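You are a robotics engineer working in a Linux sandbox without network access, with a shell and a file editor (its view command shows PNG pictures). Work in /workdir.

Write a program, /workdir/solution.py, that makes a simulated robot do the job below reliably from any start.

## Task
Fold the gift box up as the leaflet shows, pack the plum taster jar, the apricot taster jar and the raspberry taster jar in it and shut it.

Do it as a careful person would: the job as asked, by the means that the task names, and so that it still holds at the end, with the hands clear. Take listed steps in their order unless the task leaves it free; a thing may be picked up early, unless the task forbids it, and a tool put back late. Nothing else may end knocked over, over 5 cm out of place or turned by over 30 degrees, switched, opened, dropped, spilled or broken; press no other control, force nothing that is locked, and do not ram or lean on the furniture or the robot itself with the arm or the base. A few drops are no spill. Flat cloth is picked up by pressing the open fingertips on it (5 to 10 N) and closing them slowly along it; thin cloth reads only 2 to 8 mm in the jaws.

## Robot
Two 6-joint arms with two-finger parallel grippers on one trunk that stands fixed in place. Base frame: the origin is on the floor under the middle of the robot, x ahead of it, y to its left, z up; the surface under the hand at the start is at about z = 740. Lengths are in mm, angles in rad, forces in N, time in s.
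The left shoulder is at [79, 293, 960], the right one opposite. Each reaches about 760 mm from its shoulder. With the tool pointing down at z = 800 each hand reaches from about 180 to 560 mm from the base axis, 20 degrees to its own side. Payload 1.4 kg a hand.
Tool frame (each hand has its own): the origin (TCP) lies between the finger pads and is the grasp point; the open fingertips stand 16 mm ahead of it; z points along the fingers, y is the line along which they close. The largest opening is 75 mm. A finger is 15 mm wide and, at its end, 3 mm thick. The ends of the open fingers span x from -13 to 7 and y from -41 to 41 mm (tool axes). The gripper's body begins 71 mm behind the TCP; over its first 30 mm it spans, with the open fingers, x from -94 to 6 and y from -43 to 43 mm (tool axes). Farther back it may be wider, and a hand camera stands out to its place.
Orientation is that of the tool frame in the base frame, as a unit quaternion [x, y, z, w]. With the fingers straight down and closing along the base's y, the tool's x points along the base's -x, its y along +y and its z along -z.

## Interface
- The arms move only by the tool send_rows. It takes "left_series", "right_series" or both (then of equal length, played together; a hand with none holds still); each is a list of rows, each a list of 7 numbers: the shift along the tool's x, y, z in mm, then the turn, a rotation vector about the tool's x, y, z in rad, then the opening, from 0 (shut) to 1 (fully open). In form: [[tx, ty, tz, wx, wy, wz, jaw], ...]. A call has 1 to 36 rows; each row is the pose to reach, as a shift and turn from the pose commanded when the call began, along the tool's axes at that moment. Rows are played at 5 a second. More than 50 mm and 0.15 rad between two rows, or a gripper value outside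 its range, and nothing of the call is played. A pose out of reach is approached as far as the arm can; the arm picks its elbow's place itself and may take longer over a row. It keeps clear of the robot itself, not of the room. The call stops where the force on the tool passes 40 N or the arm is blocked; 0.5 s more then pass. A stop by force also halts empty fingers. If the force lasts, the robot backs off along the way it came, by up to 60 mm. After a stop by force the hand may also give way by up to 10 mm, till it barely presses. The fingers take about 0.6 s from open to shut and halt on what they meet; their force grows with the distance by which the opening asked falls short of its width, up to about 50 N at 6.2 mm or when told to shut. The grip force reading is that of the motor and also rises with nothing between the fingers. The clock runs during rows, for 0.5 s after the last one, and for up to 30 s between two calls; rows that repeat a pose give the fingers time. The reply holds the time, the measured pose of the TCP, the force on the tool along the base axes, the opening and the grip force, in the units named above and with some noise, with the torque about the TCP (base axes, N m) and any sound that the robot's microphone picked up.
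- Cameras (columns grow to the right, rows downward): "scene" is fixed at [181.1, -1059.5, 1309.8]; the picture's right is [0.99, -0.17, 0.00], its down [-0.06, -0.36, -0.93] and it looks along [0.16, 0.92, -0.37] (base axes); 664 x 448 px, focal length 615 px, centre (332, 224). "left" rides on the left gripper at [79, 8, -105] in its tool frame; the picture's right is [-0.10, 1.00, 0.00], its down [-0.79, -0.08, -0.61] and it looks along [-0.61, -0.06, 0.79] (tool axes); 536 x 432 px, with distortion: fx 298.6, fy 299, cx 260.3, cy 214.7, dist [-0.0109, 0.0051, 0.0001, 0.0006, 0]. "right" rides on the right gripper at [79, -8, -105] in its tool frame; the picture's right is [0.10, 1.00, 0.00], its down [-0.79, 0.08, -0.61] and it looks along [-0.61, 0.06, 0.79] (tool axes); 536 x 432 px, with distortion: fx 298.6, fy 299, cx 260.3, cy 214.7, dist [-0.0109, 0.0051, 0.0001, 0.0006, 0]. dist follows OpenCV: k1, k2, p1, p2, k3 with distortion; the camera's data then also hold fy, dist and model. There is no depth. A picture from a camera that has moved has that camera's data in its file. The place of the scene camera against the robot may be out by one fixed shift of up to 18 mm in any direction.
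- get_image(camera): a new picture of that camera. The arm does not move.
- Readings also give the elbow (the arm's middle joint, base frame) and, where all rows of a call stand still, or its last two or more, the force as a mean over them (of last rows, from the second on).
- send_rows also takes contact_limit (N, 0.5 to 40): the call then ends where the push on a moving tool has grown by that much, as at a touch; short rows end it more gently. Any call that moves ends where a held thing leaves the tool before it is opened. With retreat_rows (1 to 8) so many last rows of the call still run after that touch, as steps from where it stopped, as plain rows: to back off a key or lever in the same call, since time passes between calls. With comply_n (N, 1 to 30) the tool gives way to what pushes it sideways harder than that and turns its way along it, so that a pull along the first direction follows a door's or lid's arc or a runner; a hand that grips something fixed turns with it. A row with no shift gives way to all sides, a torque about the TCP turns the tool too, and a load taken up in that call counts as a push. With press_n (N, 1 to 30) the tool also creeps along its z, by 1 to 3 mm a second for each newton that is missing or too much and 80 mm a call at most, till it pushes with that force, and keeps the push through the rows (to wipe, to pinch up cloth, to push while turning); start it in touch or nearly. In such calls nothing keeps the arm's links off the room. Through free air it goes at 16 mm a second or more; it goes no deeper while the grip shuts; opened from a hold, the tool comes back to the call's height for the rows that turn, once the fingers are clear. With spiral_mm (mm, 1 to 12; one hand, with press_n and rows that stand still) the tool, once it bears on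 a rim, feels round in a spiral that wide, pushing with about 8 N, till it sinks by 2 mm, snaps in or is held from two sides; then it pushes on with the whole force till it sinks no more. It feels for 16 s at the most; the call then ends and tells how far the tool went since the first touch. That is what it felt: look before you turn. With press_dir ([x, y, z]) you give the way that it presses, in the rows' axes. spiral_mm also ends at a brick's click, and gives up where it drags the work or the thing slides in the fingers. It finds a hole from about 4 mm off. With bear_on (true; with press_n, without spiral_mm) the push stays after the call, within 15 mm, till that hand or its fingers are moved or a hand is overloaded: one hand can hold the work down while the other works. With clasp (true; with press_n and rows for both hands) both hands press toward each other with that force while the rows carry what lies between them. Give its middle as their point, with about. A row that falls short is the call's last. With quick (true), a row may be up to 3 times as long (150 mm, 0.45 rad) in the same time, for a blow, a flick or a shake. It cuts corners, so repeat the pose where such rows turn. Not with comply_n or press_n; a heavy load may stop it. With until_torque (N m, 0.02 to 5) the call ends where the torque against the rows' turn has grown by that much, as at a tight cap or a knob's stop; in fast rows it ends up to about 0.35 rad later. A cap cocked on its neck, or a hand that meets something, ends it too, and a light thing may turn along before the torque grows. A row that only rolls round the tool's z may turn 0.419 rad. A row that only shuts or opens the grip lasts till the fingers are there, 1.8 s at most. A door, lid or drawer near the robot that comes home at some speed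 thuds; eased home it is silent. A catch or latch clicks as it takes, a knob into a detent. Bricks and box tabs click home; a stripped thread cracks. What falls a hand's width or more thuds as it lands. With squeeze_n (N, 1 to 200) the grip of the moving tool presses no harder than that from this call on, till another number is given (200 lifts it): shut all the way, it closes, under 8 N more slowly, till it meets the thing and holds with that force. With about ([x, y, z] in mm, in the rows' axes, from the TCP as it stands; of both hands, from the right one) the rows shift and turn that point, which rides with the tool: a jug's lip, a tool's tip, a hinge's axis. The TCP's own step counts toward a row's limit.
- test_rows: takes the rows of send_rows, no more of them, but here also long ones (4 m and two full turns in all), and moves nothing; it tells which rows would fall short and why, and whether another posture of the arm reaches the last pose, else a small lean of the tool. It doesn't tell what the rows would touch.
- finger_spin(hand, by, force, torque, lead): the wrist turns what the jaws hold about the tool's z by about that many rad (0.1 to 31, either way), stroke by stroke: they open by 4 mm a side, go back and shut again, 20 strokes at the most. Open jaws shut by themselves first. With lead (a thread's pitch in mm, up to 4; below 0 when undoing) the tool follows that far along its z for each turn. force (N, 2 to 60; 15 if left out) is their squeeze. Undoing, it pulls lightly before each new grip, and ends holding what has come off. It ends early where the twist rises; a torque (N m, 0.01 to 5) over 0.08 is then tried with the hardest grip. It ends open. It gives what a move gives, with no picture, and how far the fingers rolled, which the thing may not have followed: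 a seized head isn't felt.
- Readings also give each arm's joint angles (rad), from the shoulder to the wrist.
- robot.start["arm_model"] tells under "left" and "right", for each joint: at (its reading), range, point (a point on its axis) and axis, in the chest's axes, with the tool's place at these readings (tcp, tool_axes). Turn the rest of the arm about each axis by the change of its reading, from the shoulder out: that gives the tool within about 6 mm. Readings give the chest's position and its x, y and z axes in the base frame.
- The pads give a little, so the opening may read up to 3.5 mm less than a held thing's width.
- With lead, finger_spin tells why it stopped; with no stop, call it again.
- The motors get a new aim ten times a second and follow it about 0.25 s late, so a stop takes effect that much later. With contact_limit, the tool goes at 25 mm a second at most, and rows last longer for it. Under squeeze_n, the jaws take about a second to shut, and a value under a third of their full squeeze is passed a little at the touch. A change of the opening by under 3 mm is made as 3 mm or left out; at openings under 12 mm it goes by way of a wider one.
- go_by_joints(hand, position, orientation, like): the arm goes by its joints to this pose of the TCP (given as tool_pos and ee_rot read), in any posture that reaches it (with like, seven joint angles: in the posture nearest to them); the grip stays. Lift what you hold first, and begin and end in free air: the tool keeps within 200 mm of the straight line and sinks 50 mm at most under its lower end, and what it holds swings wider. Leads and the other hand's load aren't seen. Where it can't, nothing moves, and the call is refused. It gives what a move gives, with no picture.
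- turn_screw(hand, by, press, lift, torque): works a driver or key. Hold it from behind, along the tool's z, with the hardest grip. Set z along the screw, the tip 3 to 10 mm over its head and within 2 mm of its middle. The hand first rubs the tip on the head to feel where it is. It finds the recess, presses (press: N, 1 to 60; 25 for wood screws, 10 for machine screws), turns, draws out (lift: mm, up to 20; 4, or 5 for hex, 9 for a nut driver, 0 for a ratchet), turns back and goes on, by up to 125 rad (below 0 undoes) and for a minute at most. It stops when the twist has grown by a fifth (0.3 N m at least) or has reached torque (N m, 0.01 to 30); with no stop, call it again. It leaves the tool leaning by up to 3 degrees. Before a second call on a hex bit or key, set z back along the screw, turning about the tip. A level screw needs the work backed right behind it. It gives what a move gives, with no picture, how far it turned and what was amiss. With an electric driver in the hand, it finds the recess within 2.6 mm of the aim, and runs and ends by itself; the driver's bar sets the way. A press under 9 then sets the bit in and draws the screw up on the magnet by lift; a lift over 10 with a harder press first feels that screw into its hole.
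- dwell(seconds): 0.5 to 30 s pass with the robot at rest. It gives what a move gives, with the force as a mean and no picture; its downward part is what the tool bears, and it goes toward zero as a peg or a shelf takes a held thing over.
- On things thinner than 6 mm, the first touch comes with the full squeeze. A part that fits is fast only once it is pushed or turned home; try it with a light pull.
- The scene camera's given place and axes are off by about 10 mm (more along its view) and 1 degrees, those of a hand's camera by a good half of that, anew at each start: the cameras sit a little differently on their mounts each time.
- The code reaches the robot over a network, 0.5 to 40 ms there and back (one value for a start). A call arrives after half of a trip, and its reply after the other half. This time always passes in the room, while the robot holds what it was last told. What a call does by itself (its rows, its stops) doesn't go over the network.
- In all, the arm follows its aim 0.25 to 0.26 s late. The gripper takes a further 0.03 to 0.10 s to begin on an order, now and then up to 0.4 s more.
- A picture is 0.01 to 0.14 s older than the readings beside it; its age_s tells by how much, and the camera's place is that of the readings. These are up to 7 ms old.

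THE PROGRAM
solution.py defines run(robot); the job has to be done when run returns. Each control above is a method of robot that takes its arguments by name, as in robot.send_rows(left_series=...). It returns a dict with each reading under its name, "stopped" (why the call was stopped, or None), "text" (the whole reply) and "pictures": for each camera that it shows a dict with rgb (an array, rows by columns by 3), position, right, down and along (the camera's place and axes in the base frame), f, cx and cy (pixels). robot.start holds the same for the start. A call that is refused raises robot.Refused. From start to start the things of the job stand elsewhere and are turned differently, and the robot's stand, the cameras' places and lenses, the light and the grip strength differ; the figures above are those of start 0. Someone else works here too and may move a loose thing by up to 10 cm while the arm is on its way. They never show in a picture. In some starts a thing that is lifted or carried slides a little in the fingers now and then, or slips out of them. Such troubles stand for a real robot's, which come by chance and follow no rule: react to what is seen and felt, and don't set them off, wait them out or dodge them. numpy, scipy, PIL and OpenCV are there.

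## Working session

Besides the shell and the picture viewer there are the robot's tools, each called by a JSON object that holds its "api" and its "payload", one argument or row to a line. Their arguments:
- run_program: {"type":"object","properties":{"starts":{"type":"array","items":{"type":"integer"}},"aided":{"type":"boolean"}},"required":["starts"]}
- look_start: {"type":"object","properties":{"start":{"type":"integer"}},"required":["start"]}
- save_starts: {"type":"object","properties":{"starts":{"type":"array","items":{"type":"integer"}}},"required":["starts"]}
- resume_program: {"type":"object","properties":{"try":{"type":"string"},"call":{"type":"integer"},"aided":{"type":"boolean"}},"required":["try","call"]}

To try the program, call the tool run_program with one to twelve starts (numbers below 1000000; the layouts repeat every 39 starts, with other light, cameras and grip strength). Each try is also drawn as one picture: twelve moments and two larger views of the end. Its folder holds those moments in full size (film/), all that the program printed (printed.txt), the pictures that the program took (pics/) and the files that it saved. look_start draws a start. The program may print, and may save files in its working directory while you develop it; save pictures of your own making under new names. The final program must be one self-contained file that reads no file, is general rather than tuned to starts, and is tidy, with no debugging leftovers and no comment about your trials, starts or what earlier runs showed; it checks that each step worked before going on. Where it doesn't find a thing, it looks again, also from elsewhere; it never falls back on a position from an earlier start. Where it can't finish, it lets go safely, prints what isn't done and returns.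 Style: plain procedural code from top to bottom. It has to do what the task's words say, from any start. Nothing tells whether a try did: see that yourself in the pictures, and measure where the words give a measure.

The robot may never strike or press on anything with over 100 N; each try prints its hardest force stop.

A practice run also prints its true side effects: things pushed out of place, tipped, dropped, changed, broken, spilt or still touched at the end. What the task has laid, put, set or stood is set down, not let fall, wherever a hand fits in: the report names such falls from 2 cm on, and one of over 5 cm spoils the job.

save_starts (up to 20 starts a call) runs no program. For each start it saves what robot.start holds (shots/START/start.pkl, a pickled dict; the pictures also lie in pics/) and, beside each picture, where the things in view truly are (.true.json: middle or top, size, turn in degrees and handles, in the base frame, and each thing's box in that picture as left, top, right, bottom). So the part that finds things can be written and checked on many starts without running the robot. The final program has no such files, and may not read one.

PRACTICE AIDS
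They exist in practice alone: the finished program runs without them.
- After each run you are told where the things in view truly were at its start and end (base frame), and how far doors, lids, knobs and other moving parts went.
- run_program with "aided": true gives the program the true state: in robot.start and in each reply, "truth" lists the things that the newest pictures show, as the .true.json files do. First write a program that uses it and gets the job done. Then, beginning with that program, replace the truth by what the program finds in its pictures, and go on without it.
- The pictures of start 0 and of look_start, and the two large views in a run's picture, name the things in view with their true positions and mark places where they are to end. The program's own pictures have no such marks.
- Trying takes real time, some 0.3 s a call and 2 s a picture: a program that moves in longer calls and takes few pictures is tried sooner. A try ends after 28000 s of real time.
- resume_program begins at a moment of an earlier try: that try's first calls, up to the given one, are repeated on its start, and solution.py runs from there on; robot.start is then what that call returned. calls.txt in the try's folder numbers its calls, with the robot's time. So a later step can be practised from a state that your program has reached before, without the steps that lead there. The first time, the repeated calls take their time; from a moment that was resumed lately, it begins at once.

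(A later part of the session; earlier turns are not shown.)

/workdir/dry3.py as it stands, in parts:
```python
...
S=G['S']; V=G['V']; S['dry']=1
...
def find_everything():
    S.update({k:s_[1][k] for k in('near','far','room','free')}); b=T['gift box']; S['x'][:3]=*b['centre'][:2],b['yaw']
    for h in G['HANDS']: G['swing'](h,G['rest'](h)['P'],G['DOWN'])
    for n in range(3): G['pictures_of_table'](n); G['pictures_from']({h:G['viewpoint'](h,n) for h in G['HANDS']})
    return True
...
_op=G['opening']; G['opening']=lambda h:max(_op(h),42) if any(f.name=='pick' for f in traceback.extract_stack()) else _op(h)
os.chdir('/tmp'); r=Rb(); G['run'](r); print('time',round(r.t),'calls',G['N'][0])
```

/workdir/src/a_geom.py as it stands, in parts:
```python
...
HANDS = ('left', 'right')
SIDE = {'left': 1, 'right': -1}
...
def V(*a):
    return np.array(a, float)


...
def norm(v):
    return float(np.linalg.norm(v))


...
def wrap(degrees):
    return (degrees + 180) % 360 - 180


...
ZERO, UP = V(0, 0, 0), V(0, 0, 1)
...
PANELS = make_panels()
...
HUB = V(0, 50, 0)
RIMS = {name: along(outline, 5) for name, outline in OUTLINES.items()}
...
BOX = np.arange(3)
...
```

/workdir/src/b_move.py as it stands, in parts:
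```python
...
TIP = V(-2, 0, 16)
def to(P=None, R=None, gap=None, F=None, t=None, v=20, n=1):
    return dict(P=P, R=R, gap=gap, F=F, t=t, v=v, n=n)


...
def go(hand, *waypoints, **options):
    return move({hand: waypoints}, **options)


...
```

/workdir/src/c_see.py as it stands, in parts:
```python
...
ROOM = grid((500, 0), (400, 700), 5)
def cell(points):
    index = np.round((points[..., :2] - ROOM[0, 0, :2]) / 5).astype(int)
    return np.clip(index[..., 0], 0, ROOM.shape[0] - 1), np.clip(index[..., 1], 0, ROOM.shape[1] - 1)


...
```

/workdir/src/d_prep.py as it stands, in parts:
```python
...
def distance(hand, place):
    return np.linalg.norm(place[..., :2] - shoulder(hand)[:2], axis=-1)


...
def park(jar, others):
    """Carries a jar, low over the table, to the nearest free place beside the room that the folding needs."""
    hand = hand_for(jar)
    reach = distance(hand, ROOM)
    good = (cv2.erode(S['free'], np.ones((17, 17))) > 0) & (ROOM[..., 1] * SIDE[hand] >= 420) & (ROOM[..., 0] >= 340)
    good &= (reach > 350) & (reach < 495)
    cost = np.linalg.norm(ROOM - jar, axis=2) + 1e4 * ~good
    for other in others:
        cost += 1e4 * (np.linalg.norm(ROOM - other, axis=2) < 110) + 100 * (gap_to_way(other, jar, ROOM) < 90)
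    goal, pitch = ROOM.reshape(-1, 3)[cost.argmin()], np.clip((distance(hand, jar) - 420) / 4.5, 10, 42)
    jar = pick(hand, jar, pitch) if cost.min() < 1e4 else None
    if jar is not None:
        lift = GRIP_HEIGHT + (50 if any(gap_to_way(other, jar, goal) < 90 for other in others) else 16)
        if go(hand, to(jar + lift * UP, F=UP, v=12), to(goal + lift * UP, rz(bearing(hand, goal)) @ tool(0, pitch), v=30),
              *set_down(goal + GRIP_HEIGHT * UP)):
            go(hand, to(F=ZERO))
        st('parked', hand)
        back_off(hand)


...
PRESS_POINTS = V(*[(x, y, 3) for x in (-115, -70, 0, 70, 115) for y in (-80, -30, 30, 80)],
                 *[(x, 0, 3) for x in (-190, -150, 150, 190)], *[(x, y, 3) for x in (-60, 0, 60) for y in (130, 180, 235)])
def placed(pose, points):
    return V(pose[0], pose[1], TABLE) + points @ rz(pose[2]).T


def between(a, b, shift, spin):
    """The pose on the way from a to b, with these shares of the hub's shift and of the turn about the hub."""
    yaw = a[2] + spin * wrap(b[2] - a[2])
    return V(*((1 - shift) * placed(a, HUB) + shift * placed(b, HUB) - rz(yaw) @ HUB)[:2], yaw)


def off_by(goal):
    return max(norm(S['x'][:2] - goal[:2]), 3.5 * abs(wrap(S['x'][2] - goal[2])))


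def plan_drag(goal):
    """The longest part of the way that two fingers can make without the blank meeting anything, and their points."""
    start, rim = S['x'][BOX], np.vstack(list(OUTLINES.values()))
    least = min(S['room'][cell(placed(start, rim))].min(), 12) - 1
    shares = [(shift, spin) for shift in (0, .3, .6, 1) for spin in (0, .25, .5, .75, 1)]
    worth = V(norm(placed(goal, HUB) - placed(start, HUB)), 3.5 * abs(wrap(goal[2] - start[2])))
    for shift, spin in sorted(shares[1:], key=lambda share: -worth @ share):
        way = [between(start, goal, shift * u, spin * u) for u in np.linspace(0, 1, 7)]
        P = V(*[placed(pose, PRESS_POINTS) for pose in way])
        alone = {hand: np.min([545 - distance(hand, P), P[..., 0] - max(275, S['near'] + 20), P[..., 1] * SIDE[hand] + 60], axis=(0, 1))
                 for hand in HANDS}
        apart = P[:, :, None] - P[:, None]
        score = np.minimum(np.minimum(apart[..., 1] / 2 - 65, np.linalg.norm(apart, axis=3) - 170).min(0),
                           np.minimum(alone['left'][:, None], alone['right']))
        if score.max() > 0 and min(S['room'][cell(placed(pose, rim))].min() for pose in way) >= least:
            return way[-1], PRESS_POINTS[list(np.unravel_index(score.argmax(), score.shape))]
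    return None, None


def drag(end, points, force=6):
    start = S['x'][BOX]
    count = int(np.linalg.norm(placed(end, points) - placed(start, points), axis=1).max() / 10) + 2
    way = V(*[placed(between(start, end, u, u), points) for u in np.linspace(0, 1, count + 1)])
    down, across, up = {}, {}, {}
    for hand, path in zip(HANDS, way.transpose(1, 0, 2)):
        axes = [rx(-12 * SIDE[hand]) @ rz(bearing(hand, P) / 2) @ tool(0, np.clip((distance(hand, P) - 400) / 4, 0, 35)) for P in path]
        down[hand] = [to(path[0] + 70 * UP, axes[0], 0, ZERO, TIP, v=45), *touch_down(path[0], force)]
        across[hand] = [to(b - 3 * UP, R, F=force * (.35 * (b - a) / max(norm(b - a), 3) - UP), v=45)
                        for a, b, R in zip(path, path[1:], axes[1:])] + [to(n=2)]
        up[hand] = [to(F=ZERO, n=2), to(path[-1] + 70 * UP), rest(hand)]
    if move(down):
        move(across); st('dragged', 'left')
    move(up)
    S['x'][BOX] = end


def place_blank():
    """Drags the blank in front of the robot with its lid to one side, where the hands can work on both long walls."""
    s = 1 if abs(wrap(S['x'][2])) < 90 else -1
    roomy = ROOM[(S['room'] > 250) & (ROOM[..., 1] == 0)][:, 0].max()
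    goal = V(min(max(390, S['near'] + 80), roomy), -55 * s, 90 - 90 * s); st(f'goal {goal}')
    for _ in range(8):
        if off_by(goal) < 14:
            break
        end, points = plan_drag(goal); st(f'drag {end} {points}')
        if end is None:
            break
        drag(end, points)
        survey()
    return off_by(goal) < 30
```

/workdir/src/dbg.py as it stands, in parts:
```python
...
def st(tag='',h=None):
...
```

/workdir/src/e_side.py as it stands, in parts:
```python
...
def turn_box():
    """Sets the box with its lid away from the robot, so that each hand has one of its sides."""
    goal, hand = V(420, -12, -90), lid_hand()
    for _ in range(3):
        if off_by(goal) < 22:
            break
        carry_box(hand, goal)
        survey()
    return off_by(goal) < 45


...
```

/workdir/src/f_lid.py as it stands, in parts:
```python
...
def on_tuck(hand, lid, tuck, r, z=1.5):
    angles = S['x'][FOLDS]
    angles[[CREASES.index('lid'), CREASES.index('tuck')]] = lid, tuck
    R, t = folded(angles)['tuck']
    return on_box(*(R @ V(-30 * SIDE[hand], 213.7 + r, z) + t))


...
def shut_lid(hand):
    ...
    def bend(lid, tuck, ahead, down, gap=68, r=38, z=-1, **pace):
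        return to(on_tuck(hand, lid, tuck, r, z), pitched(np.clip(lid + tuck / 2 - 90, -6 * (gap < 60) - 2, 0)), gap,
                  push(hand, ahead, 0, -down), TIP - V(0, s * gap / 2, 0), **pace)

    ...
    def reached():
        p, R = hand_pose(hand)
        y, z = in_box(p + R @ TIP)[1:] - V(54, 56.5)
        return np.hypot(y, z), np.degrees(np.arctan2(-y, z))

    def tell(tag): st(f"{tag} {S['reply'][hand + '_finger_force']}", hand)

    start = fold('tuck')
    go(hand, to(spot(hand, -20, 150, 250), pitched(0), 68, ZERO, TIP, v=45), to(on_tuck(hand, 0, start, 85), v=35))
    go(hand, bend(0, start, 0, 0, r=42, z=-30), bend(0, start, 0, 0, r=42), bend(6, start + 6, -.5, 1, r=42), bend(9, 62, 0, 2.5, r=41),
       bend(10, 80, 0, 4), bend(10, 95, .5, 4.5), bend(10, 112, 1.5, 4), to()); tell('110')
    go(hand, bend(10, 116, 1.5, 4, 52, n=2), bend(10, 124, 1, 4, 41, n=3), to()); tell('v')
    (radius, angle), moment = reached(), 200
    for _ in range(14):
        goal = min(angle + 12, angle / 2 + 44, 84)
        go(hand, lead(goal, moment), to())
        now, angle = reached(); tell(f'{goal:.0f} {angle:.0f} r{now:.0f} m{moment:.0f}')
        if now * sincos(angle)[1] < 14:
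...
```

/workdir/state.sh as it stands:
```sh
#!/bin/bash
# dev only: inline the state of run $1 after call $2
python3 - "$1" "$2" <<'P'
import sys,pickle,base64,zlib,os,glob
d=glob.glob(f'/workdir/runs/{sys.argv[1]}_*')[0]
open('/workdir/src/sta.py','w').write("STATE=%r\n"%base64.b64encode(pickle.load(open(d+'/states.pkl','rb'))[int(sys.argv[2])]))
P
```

```bash
cd /workdir; python3 - <<'E'
s=open('src/f_lid.py').read()
s=s.replace("""68, ZERO, TIP, v=45), to(on_tuck(hand, 0, start, 85), v=35))
    go(hand, bend(0, start, 0, 0, r=42, z=-30),""","""68, ZERO, TIP, v=45))
    go(hand, bend(0, start, 0, 0, r=42, z=-30),""")
open('src/f_lid.py','w').write(s)
s=open('src/e_side.py').read()
s=s.replace("V(420, -12, -90)","V(max(412, S['near'] + 85), -15, -90)")
open('src/e_side.py','w').write(s)
s=open('src/d_prep.py').read()
i=s.index('def plan_drag'); j=s.index('def drag(')
s=s[:i]+'''def room_round(pose):
    return S['room'][cell(placed(pose, np.vstack([RIMS[name][0] for name in PANELS])))].min()


def plan_drag(goal):
    """The longest part of the way that two fingers can make without the blank meeting anything, and their points."""
    start = S['x'][BOX]
    ends = [between(start, goal - V(short, 0, 0), shift, spin)
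            for short in (0, 30) for shift in (0, .3, .6, 1) for spin in (0, .25, .5, .75, 1)]
    for end in sorted(ends, key=lambda end: norm(placed(goal, HUB) - placed(end, HUB)) + 3.5 * abs(wrap(goal[2] - end[2]))):
        way = [between(start, end, u, u) for u in np.linspace(0, 1, 7)]
        P = V(*[placed(pose, PRESS_POINTS) for pose in way])
        alone = {hand: np.min([545 - distance(hand, P), P[..., 0] - max(275, S['near'] + 20), P[..., 1] * SIDE[hand] + 60], axis=(0, 1))
                 for hand in HANDS}
        apart = P[:, :, None] - P[:, None]
        score = np.minimum(np.minimum(apart[..., 1] / 2 - 65, np.linalg.norm(apart, axis=3) - 170).min(0),
                           np.minimum(alone['left'][:, None], alone['right']))
        if off_by(end) > 8 and score.max() > 0 and min(map(room_round, way)) >= min(room_round(start), 10):
            return end, PRESS_POINTS[list(np.unravel_index(score.argmax(), score.shape))]
    return None, None


'''+s[j:]
s=s.replace("""    roomy = ROOM[(S['room'] > 250) & (ROOM[..., 1] == 0)][:, 0].max()
    goal = V(min(max(390, S['near'] + 80), roomy), -55 * s, 90 - 90 * s); st(f'goal {goal}')
""","""    goal = V(max(390, S['near'] + 80), -55 * s, 90 - 90 * s)
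    while room_round(goal) < 16 and goal[0] > 345:
        goal[0] -= 5
    st(f'goal {goal}')
""")
s=s.replace("st(f'drag {end} {points}')","st(f'drag {end} {points is not None and points[:, :2].ravel()}')")
open('src/d_prep.py','w').write(s)
E
./mk2 dbg cheat; sed -i "s/^os.chdir('\/tmp'); r=Rb()/if '-s' in sys.argv: del G['STEPS'][3:]\nos.chdir('\/tmp'); r=Rb()/; s/S.update({k:s_\[1\]\[k\] for k in('near','far','room','free')});/S.update({k:s_[1][k] for k in('near','far','room','free')}); S['free']=S['free']|(G['ROOM'][...,0]>S['near']);/" dry3.py
for k in 0 1; do (for s in $(seq $k 2 38); do echo -n "S $s"; python3 dry3.py $s -s 2>&1 | grep -v '^===\|^time\|^The box' | sed "s/('job', [0-9]*), //; s/=== place_blank//; s/\] \[[^]]*\]$/]/; s/\. / /g; s/  */ /g" | tr '\n' ' '| cut -c1-330; done > /tmp/o$k) & done; wait; cat /tmp/o0 /tmp/o1 | grep -v '^$' | sed 's/park //g'
```

```text
S 0 !! [('clear_the_room', 842), ('park', 826)] {'left body': 12.04}   !! [('clear_the_room', 842), ('park', 826)] {'left body': 12.71}   [390 420.] [540 420.] [ 445 -420.] goal [390 55 180.] drag [ 390 55 -180.] 
S 2 !! [('swing', 346), ('f', 1424)] {'right lim': 0.08} array([ 0.5, 0.2, 1.4, 1.5, 0 , -0.5])  [ 475 -420.] [490 420.] [380 445.] goal [390 -55 0.] drag [390 -55 0.] 
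S 4 [455 420.] [500 525.] [ 540 -420.] goal [390 -55 0.] drag [390 -55 0.] 
S 6 [ 410 -420.] [535 420.] [415 420.] goal [390 55 180.] drag [ 390 55 -180.] 
S 8 [490 420.] [380 445.] [ 510 -420.] goal [390 -55 0.] drag [390 -55 0.] 
S 10 [390 420.] [ 400 -420.] [500 420.] goal [390 55 180.] drag [ 390 55 -180.] 
S 12 !! [('swing', 346), ('f', 1424)] {'right lim': 0.08} array([ 0.5, 0.2, 1.5, 1.4, 0 , -0.5])  [370 465.] [475 420.] [ 525 -420.] goal [390 55 180.] drag [390 55 180.] 
S 14 [ 435 -420.] [540 420.] goal [390 -55 0.] drag [390 -55 0.] 
S 16 !! [('clear_the_room', 842), ('park', 826)] {'left body': -6.58}   !! [('clear_the_room', 842), ('park', 826)] {'left body': -6.58}   [390 420.] !! [('clear_the_room', 842), ('park', 829)] {'left body': 4.43}   [ 525 -420.] [540 420.] goal [390 -55 0.] drag [390 -55 0.] 
S 18 [425 420.] [535 420.] goal [390 -55 0.] drag [390 -55 0.] 
S 20 [390 420.] [500 420.] goal [390 55 180.] drag [390 55 180.] 
S 22 [390 420.] [500 420.] goal [345 55 180.] drag [ 345 55 -180.] 
S 24 [ 390 -420.] [400 420.] [540 420.] goal [390 55 180.] drag [ 390 55 -180.] 
S 26 !! [('swing', 346), ('f', 1424)] {'right lim': 0.05} array([ 0.5, 0.1, 1.5, 1.5, 0 , -0.5])  [ 465 -420.] [400 420.] [540 420.] goal [390 55 180.] drag [390 55 180.] 
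S 28 [430 420.] [350 500.] [ 460 -420.] goal [390 55 180.] drag [390 55 180.] 
S 30 [390 420.] [ 395 -420.] [520 420.] goal [390 -55 0.] drag [390 -55 0.] 
S 32 !! [('clear_the_room', 842), ('park', 826)] {'left body': -6.66}   !! [('clear_the_room', 842), ('park', 826)] {'left body': -6.66}   [390 420.] !! [('clear_the_room', 842), ('park', 829)] {'left body': 4.52}   [500 420.] [ 455 -420.] goal [390 -55 0.] drag [390 -55 0.] 
S 34 [ 435 -420.] [485 420.] goal [390 -55 0.] drag [390 -55 0.] 
S 36 [390 420.] [ 390 -420.] [540 420.] goal [390 55 180.] drag [ 390 55 -180.] 
S 38 [390 420.] [500 420.] [ 465 -420.] goal [390 -55 0.] drag [390 -55 0.] 
S 1 [ 390 -420.] [390 425.] goal [390 -55 0.] drag [390 -55 0.] 
S 3 !! [('clear_the_room', 842), ('park', 826)] {'right body': 1.64}   !! [('clear_the_room', 842), ('park', 826)] {'right body': 1.66}   [ 390 -420.] !! [('clear_the_room', 842), ('park', 829)] {'right body': 9.92}   [405 420.] [525 420.] goal [390 55 180.] drag [ 390 55 -180.] 
S 5 !! [('clear_the_room', 842), ('park', 826)] {'left body': -6.56}   !! [('clear_the_room', 842), ('park', 826)] {'left body': -6.56}   [380 445.] !! [('clear_the_room', 842), ('park', 829)] {'left body': 4.39}   [ 395 -420.] [490 420.] goal [390 -55 0.] drag [390 -55 0.] 
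S 7 [455 420.] [ 465 -420.] [500 525.] goal [390 -55 0.] drag [390 -55 0.] 
S 9 [390 420.] [ 540 -420.] [540 420.] goal [390 -55 0.] drag [390 -55 0.] 
S 11 [370 465.] [ 390 -420.] [475 420.] goal [345 -55 0.] drag [358.6 -53.1 15.8] drag [327 -55 0.] drag [345 -55 0.] 
S 13 [375 455.] [535 420.] goal [390 55 180.] drag [405.2 52.6 162.2] drag [390 55 180.] 
S 15 !! [('clear_the_room', 842), ('park', 826)] {'left body': 1.01}   !! [('clear_the_room', 842), ('park', 826)] {'left body': 1.01}   [390 420.] !! [('clear_the_room', 842), ('park', 829)] {'left body': 10.09}   [ 390 -420.] [500 420.] goal [390 55 180.] drag [ 390 55 -180.] 
S 17 [400 420.] [ 475 -420.] [535 420.] goal [390 -55 0.] drag [390 -55 0.] 
S 19 [440 420.] [ 530 -420.] [510 505.] goal [410 55 180.] drag [ 423 101.2 -142 ] drag [ 410 55 -180.] 
S 21 [ 510 -420.] [505 420.] [395 420.] goal [390 -55 0.] drag [390 -55 0.] 
S 23 [435 420.] [ 495 -420.] [510 505.] goal [390 55 180.] drag [ 390 55 -180.] 
S 25 [390 420.] [ 455 -420.] [500 420.] goal [375 55 180.] drag [375 55 180.] 
S 27 [345 505.] [ 430 -420.] [530 420.] goal [390 -55 0.] drag [390 -55 0.] 
S 29 !! [('clear_the_room', 842), ('park', 826)] {'left body': 8.44}   !! [('clear_the_room', 842), ('park', 826)] {'left body': 9.02}   [390 420.] [ 390 -420.] [500 420.] goal [365 -55 0.] drag [365 -55 0.] 
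S 31 !! [('clear_the_room', 842), ('park', 826)] {'left body': -3.8}   !! [('clear_the_room', 842), ('park', 826)] {'left body': -3.8}   [340 605.] !! [('clear_the_room', 842), ('park', 829)] {'left body': 6.72}   [ 390 -420.] goal [390 55 180.] drag [ 390 55 -180.] 
S 33 !! [('clear_the_room', 842), ('park', 826)] {'left body': -6.54}   !! [('clear_the_room', 842), ('park', 826)] {'left body': -6.54}   [390 420.] !! [('clear_the_room', 842), ('park', 829)] {'left body': 4.38}   [ 390 -420.] [500 420.] goal [390 55 180.] drag [ 390 55 -180.] 
S 35 [ 400 -420.] [410 420.] [540 420.] goal [390 55 180.] drag [390 55 180.] 
S 37 [350 500.] [ 390 -420.] [430 420.] goal [390 -55 0.] drag [390 -55 0.] 
```

```bash
cd /workdir; python3 - <<'E'
s=open('src/d_prep.py').read()
s=s.replace("""    reach = distance(hand, ROOM)
    good = (cv2.erode(S['free'], np.ones((17, 17))) > 0) & (ROOM[..., 1] * SIDE[hand] >= 420) & (ROOM[..., 0] >= 340)
    good &= (reach > 350) & (reach < 495)
""","""    reach, pitch = distance(hand, ROOM), np.interp(distance(hand, jar), (230, 300, 465, 610), (-6, 10, 10, 42))
    good = (cv2.erode(S['free'], np.ones((17, 17))) > 0) & (np.abs(ROOM[..., 1] * SIDE[hand] - 490) <= 70) & (ROOM[..., 0] >= 340)
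    good &= (reach > 350) & (reach < min(495, 455 + 4 * pitch))
""")
s=s.replace("""    goal, pitch = ROOM.reshape(-1, 3)[cost.argmin()], np.clip((distance(hand, jar) - 420) / 4.5, 10, 42)
""","""    goal = ROOM.reshape(-1, 3)[cost.argmin()]
""")
open('src/d_prep.py','w').write(s)
E
./mk2 dbg cheat; for s in 5 31 16; do python3 dry3.py $s -s | cut -c1-150; done
cp /tmp/shots.pkl dev/shots.pkl
```

```text
=== find_everything
=== clear_the_room
  park [380. 445.]  park [ 395. -420.]  park [490. 420.]=== place_blank
goal [390. -55.   0.]
drag [390. -55.   0.] [  0. 235. 115. -80.]
The box is folded, packed and shut.
time 82 calls 42
=== find_everything
=== clear_the_room
  park [340. 515.]  park [ 390. -420.]=== place_blank
goal [390.  55. 180.]
drag [ 390.   55. -180.] [-115.  -80.   60.  130.]
The box is folded, packed and shut.
time 71 calls 33
=== find_everything
=== clear_the_room
  park [390. 420.]  park [ 525. -420.]  park [540. 420.]=== place_blank
goal [390. -55.   0.]
drag [390. -55.   0.] [-60. 180. 115. -80.]
The box is folded, packed and shut.
time 85 calls 42
```

{"api": "run_program", "payload": {
  "starts": [2,22],
  "aided": true
}}

```text
start 2: the program ran to its end; ended at 839 s after 484 calls; force stops 0; side effects: none; picture: runs/058_start2/film.png
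truly, at the start (base frame, mm): gift box middle [417.0, -24.0, 741.0], turned -61.0 degrees; plum taster jar middle [490.0, 249.0, 758.0], turned -83.0 degrees; gift box inside top [420.0, -22.0, 743.0], turned -61.0 degrees; apricot taster jar middle [570.0, 197.0, 758.0], turned -153.0 degrees; raspberry taster jar middle [475.0, -300.0, 758.0], turned -170.0 degrees; gift box left inner wall middle [325.0, 139.0, 741.0], turned to 0.0 degrees (shut 90.0, open 0.0); gift box left wall top middle [340.0, 112.0, 741.0], turned to 0.0 degrees (shut 90.0, open 0.0); gift box left outer wall middle [355.0, 85.0, 741.0], turned to -0.0 degrees (shut 90.0, open 0.0); gift box left back ear middle [428.0, 118.0, 741.0], turned to 0.0 degrees (shut 90.0, open 0.0); gift box left front ear middle [289.0, 39.0, 741.0], turned to -0.0 degrees (shut 90.0, open 0.0); gift box left lid wing middle [506.0, 149.0, 741.0], turned to 0.0 degrees (shut 90.0, open 0.0); gift box front wall middle [346.0, -64.0, 741.0], turned to 0.0 degrees (shut 90.0, open 0.0); gift box right front ear middle [405.0, -167.0, 741.0], turned to -0.0 degrees (shut 90.0, open 0.0); gift box back wall middle [488.0, 16.0, 741.0], turned to -0.0 degrees (shut 90.0, open 0.0); gift box lid middle [558.0, 55.0, 741.0], turned to -0.0 degrees (shut 90.0, open 0.0); gift box right outer wall middle [479.0, -134.0, 741.0], turned to -0.0 degrees (shut 90.0, open 0.0)
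truly, at the end (base frame, mm): gift box middle [512.0, -51.0, 741.0], turned -88.0 degrees; apricot taster jar middle [523.0, -49.0, 761.0], turned -139.0 degrees; raspberry taster jar middle [485.0, -12.0, 761.0], turned -157.0 degrees; gift box right wall top middle [515.0, -146.0, 796.0], turned to 93.2 degrees (shut 90.0, open 0.0); gift box right outer wall middle [515.0, -149.0, 769.0], turned to 89.5 degrees (shut 90.0, open 0.0); gift box right inner wall middle [515.0, -142.0, 769.0], turned to 86.1 degrees (shut 90.0, open 0.0); gift box right lid wing middle [573.0, -156.0, 850.0], turned to -1.0 degrees (shut 90.0, open 0.0); gift box front wall middle [457.0, -53.0, 769.0], turned to 89.4 degrees (shut 90.0, open 0.0); gift box left wall top middle [508.0, 44.0, 796.0], turned to 93.7 degrees (shut 90.0, open 0.0); gift box tuck flap middle [563.0, -49.0, 924.0], turned to 20.8 degrees (shut 90.0, open 0.0); gift box left outer wall middle [508.0, 48.0, 769.0], turned to 89.5 degrees (shut 90.0, open 0.0); gift box left lid wing middle [565.0, 58.0, 850.0], turned to 0.2 degrees (shut 90.0, open 0.0); gift box left inner wall middle [508.0, 41.0, 769.0], turned to 85.6 degrees (shut 90.0, open 0.0); gift box lid middle [569.0, -49.0, 849.0], turned to -1.5 degrees (shut 90.0, open 0.0); gift box back wall middle [566.0, -49.0, 769.0], turned to 89.1 degrees (shut 90.0, open 0.0)
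truly, parts that move: gift box left inner wall turns from 90 (shut) to 0 (open) degrees: 0 at the start, 0 to 108.3 on the way, 85.6 at the end; gift box left wall top turns from 90 (shut) to 0 (open) degrees: 0 at the start, 0 to 98.9 on the way, 93.7 at the end; gift box left outer wall turns from 90 (shut) to 0 (open) degrees: -0 at the start, -0.3 to 90.5 on the way, 89.5 at the end; gift box left back ear turns from 90 (shut) to 0 (open) degrees: 0 at the start, -28.3 to 165.9 on the way, 89.5 at the end; gift box left front ear turns from 90 (shut) to 0 (open) degrees: -0 at the start, -26.4 to 167.4 on the way, 89.5 at the end; gift box left lid wing turns from 90 (shut) to 0 (open) degrees: 0 at the start, 0 to 0.3 on the way, 0.2 at the end; gift box front wall turns from 90 (shut) to 0 (open) degrees: 0 at the start, 0 to 148.5 on the way, 89.4 at the end; gift box right front ear turns from 90 (shut) to 0 (open) degrees: -0 at the start, -26.4 to 167.1 on the way, 89.5 at the end

start 22: the program ran to its end; ended at 522 s after 277 calls; force stops 1, the hardest at 40 N; side effects: none; picture: runs/058_start22/film.png
truly, at the start (base frame, mm): gift box middle [264.0, 17.0, 741.0], turned -121.0 degrees; plum taster jar middle [379.0, 276.0, 758.0], turned -174.0 degrees; gift box inside top [268.0, 15.0, 743.0], turned -121.0 degrees; apricot taster jar middle [502.0, 172.0, 758.0], turned 149.0 degrees; raspberry taster jar middle [386.0, -404.0, 758.0], turned 178.0 degrees; gift box right back ear middle [271.0, -126.0, 741.0], turned to 0.0 degrees (shut 90.0, open 0.0); gift box left outer wall middle [330.0, 124.0, 741.0], turned to -0.0 degrees (shut 90.0, open 0.0); gift box right lid wing middle [347.0, -159.0, 741.0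], turned to 0.0 degrees (shut 90.0, open 0.0); gift box left wall top middle [346.0, 151.0, 741.0], turned to 0.0 degrees (shut 90.0, open 0.0); gift box left front ear middle [258.0, 160.0, 741.0], turned to -0.0 degrees (shut 90.0, open 0.0); gift box left inner wall middle [362.0, 177.0, 741.0], turned to 0.0 degrees (shut 90.0, open 0.0); gift box back wall middle [334.0, -26.0, 741.0], turned to -0.0 degrees (shut 90.0, open 0.0); gift box left back ear middle [394.0, 76.0, 741.0], turned to 0.0 degrees (shut 90.0, open 0.0); gift box lid middle [402.0, -67.0, 741.0], turned to -0.0 degrees (shut 90.0, open 0.0); gift box right outer wall middle [199.0, -91.0, 741.0], turned to -0.0 degrees (shut 90.0, open 0.0); gift box right wall top middle [183.0, -117.0, 741.0], turned to 0.0 degrees (shut 90.0, open 0.0)
truly, at the end (base frame, mm): gift box middle [330.0, 46.0, 741.0], turned -174.0 degrees; gift box inside top [331.0, 42.0, 743.0], turned -174.0 degrees; raspberry taster jar middle [386.0, -404.0, 758.0], turned 178.0 degrees; gift box front wall middle [322.0, 126.0, 747.0], turned to 12.6 degrees (shut 90.0, open 0.0); gift box right front ear middle [205.0, 113.0, 747.0], turned to 0.1 degrees (shut 90.0, open 0.0); gift box right lid wing middle [230.0, -26.0, 850.0], turned to 0.2 degrees (shut 90.0, open 0.0); gift box tuck flap middle [336.0, -15.0, 924.0], turned to 16.2 degrees (shut 90.0, open 0.0); gift box left front ear middle [441.0, 136.0, 747.0], turned to 0.7 degrees (shut 90.0, open 0.0); gift box lid middle [336.0, -16.0, 849.0], turned to 0.5 degrees (shut 90.0, open 0.0); gift box right back ear middle [219.0, -27.0, 767.0], turned to -13.5 degrees (shut 90.0, open 0.0); gift box right outer wall middle [205.0, 34.0, 742.0], turned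 to 0.1 degrees (shut 90.0, open 0.0); gift box back wall middle [336.0, -10.0, 769.0], turned to 85.4 degrees (shut 90.0, open 0.0); gift box right wall top middle [174.0, 31.0, 742.0], turned to -0.0 degrees (shut 90.0, open 0.0); gift box left lid wing middle [443.0, -6.0, 849.0], turned to 0.2 degrees (shut 90.0, open 0.0); gift box right inner wall middle [144.0, 28.0, 742.0], turned to -0.1 degrees (shut 90.0, open 0.0); gift box left outer wall middle [456.0, 58.0, 742.0], turned to 0.1 degrees (shut 90.0, open 0.0)
truly, parts that move: gift box right back ear turns from 90 (shut) to 0 (open) degrees: 0 at the start, -28.9 to 0.1 on the way, -13.5 at the end; gift box left outer wall turns from 90 (shut) to 0 (open) degrees: -0 at the start, -0.1 to 0.3 on the way, 0.1 at the end; gift box right lid wing turns from 90 (shut) to 0 (open) degrees: 0 at the start, 0 to 0.2 on the way, 0.2 at the end; gift box left wall top turns from 90 (shut) to 0 (open) degrees: 0 at the start, 0 to 1.4 on the way, 0.3 at the end; gift box left front ear turns from 90 (shut) to 0 (open) degrees: -0 at the start, -0 to 0.8 on the way, 0.7 at the end; gift box left inner wall turns from 90 (shut) to 0 (open) degrees: 0 at the start, 0 to 0.2 on the way, 0.2 at the end; gift box back wall turns from 90 (shut) to 0 (open) degrees: -0 at the start, -0 to 149.7 on the way, 85.4 at the end; gift box left back ear turns from 90 (shut) to 0 (open) degrees: 0 at the start, -28.9 to 0.3 on the way, -13.5 at the end
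```

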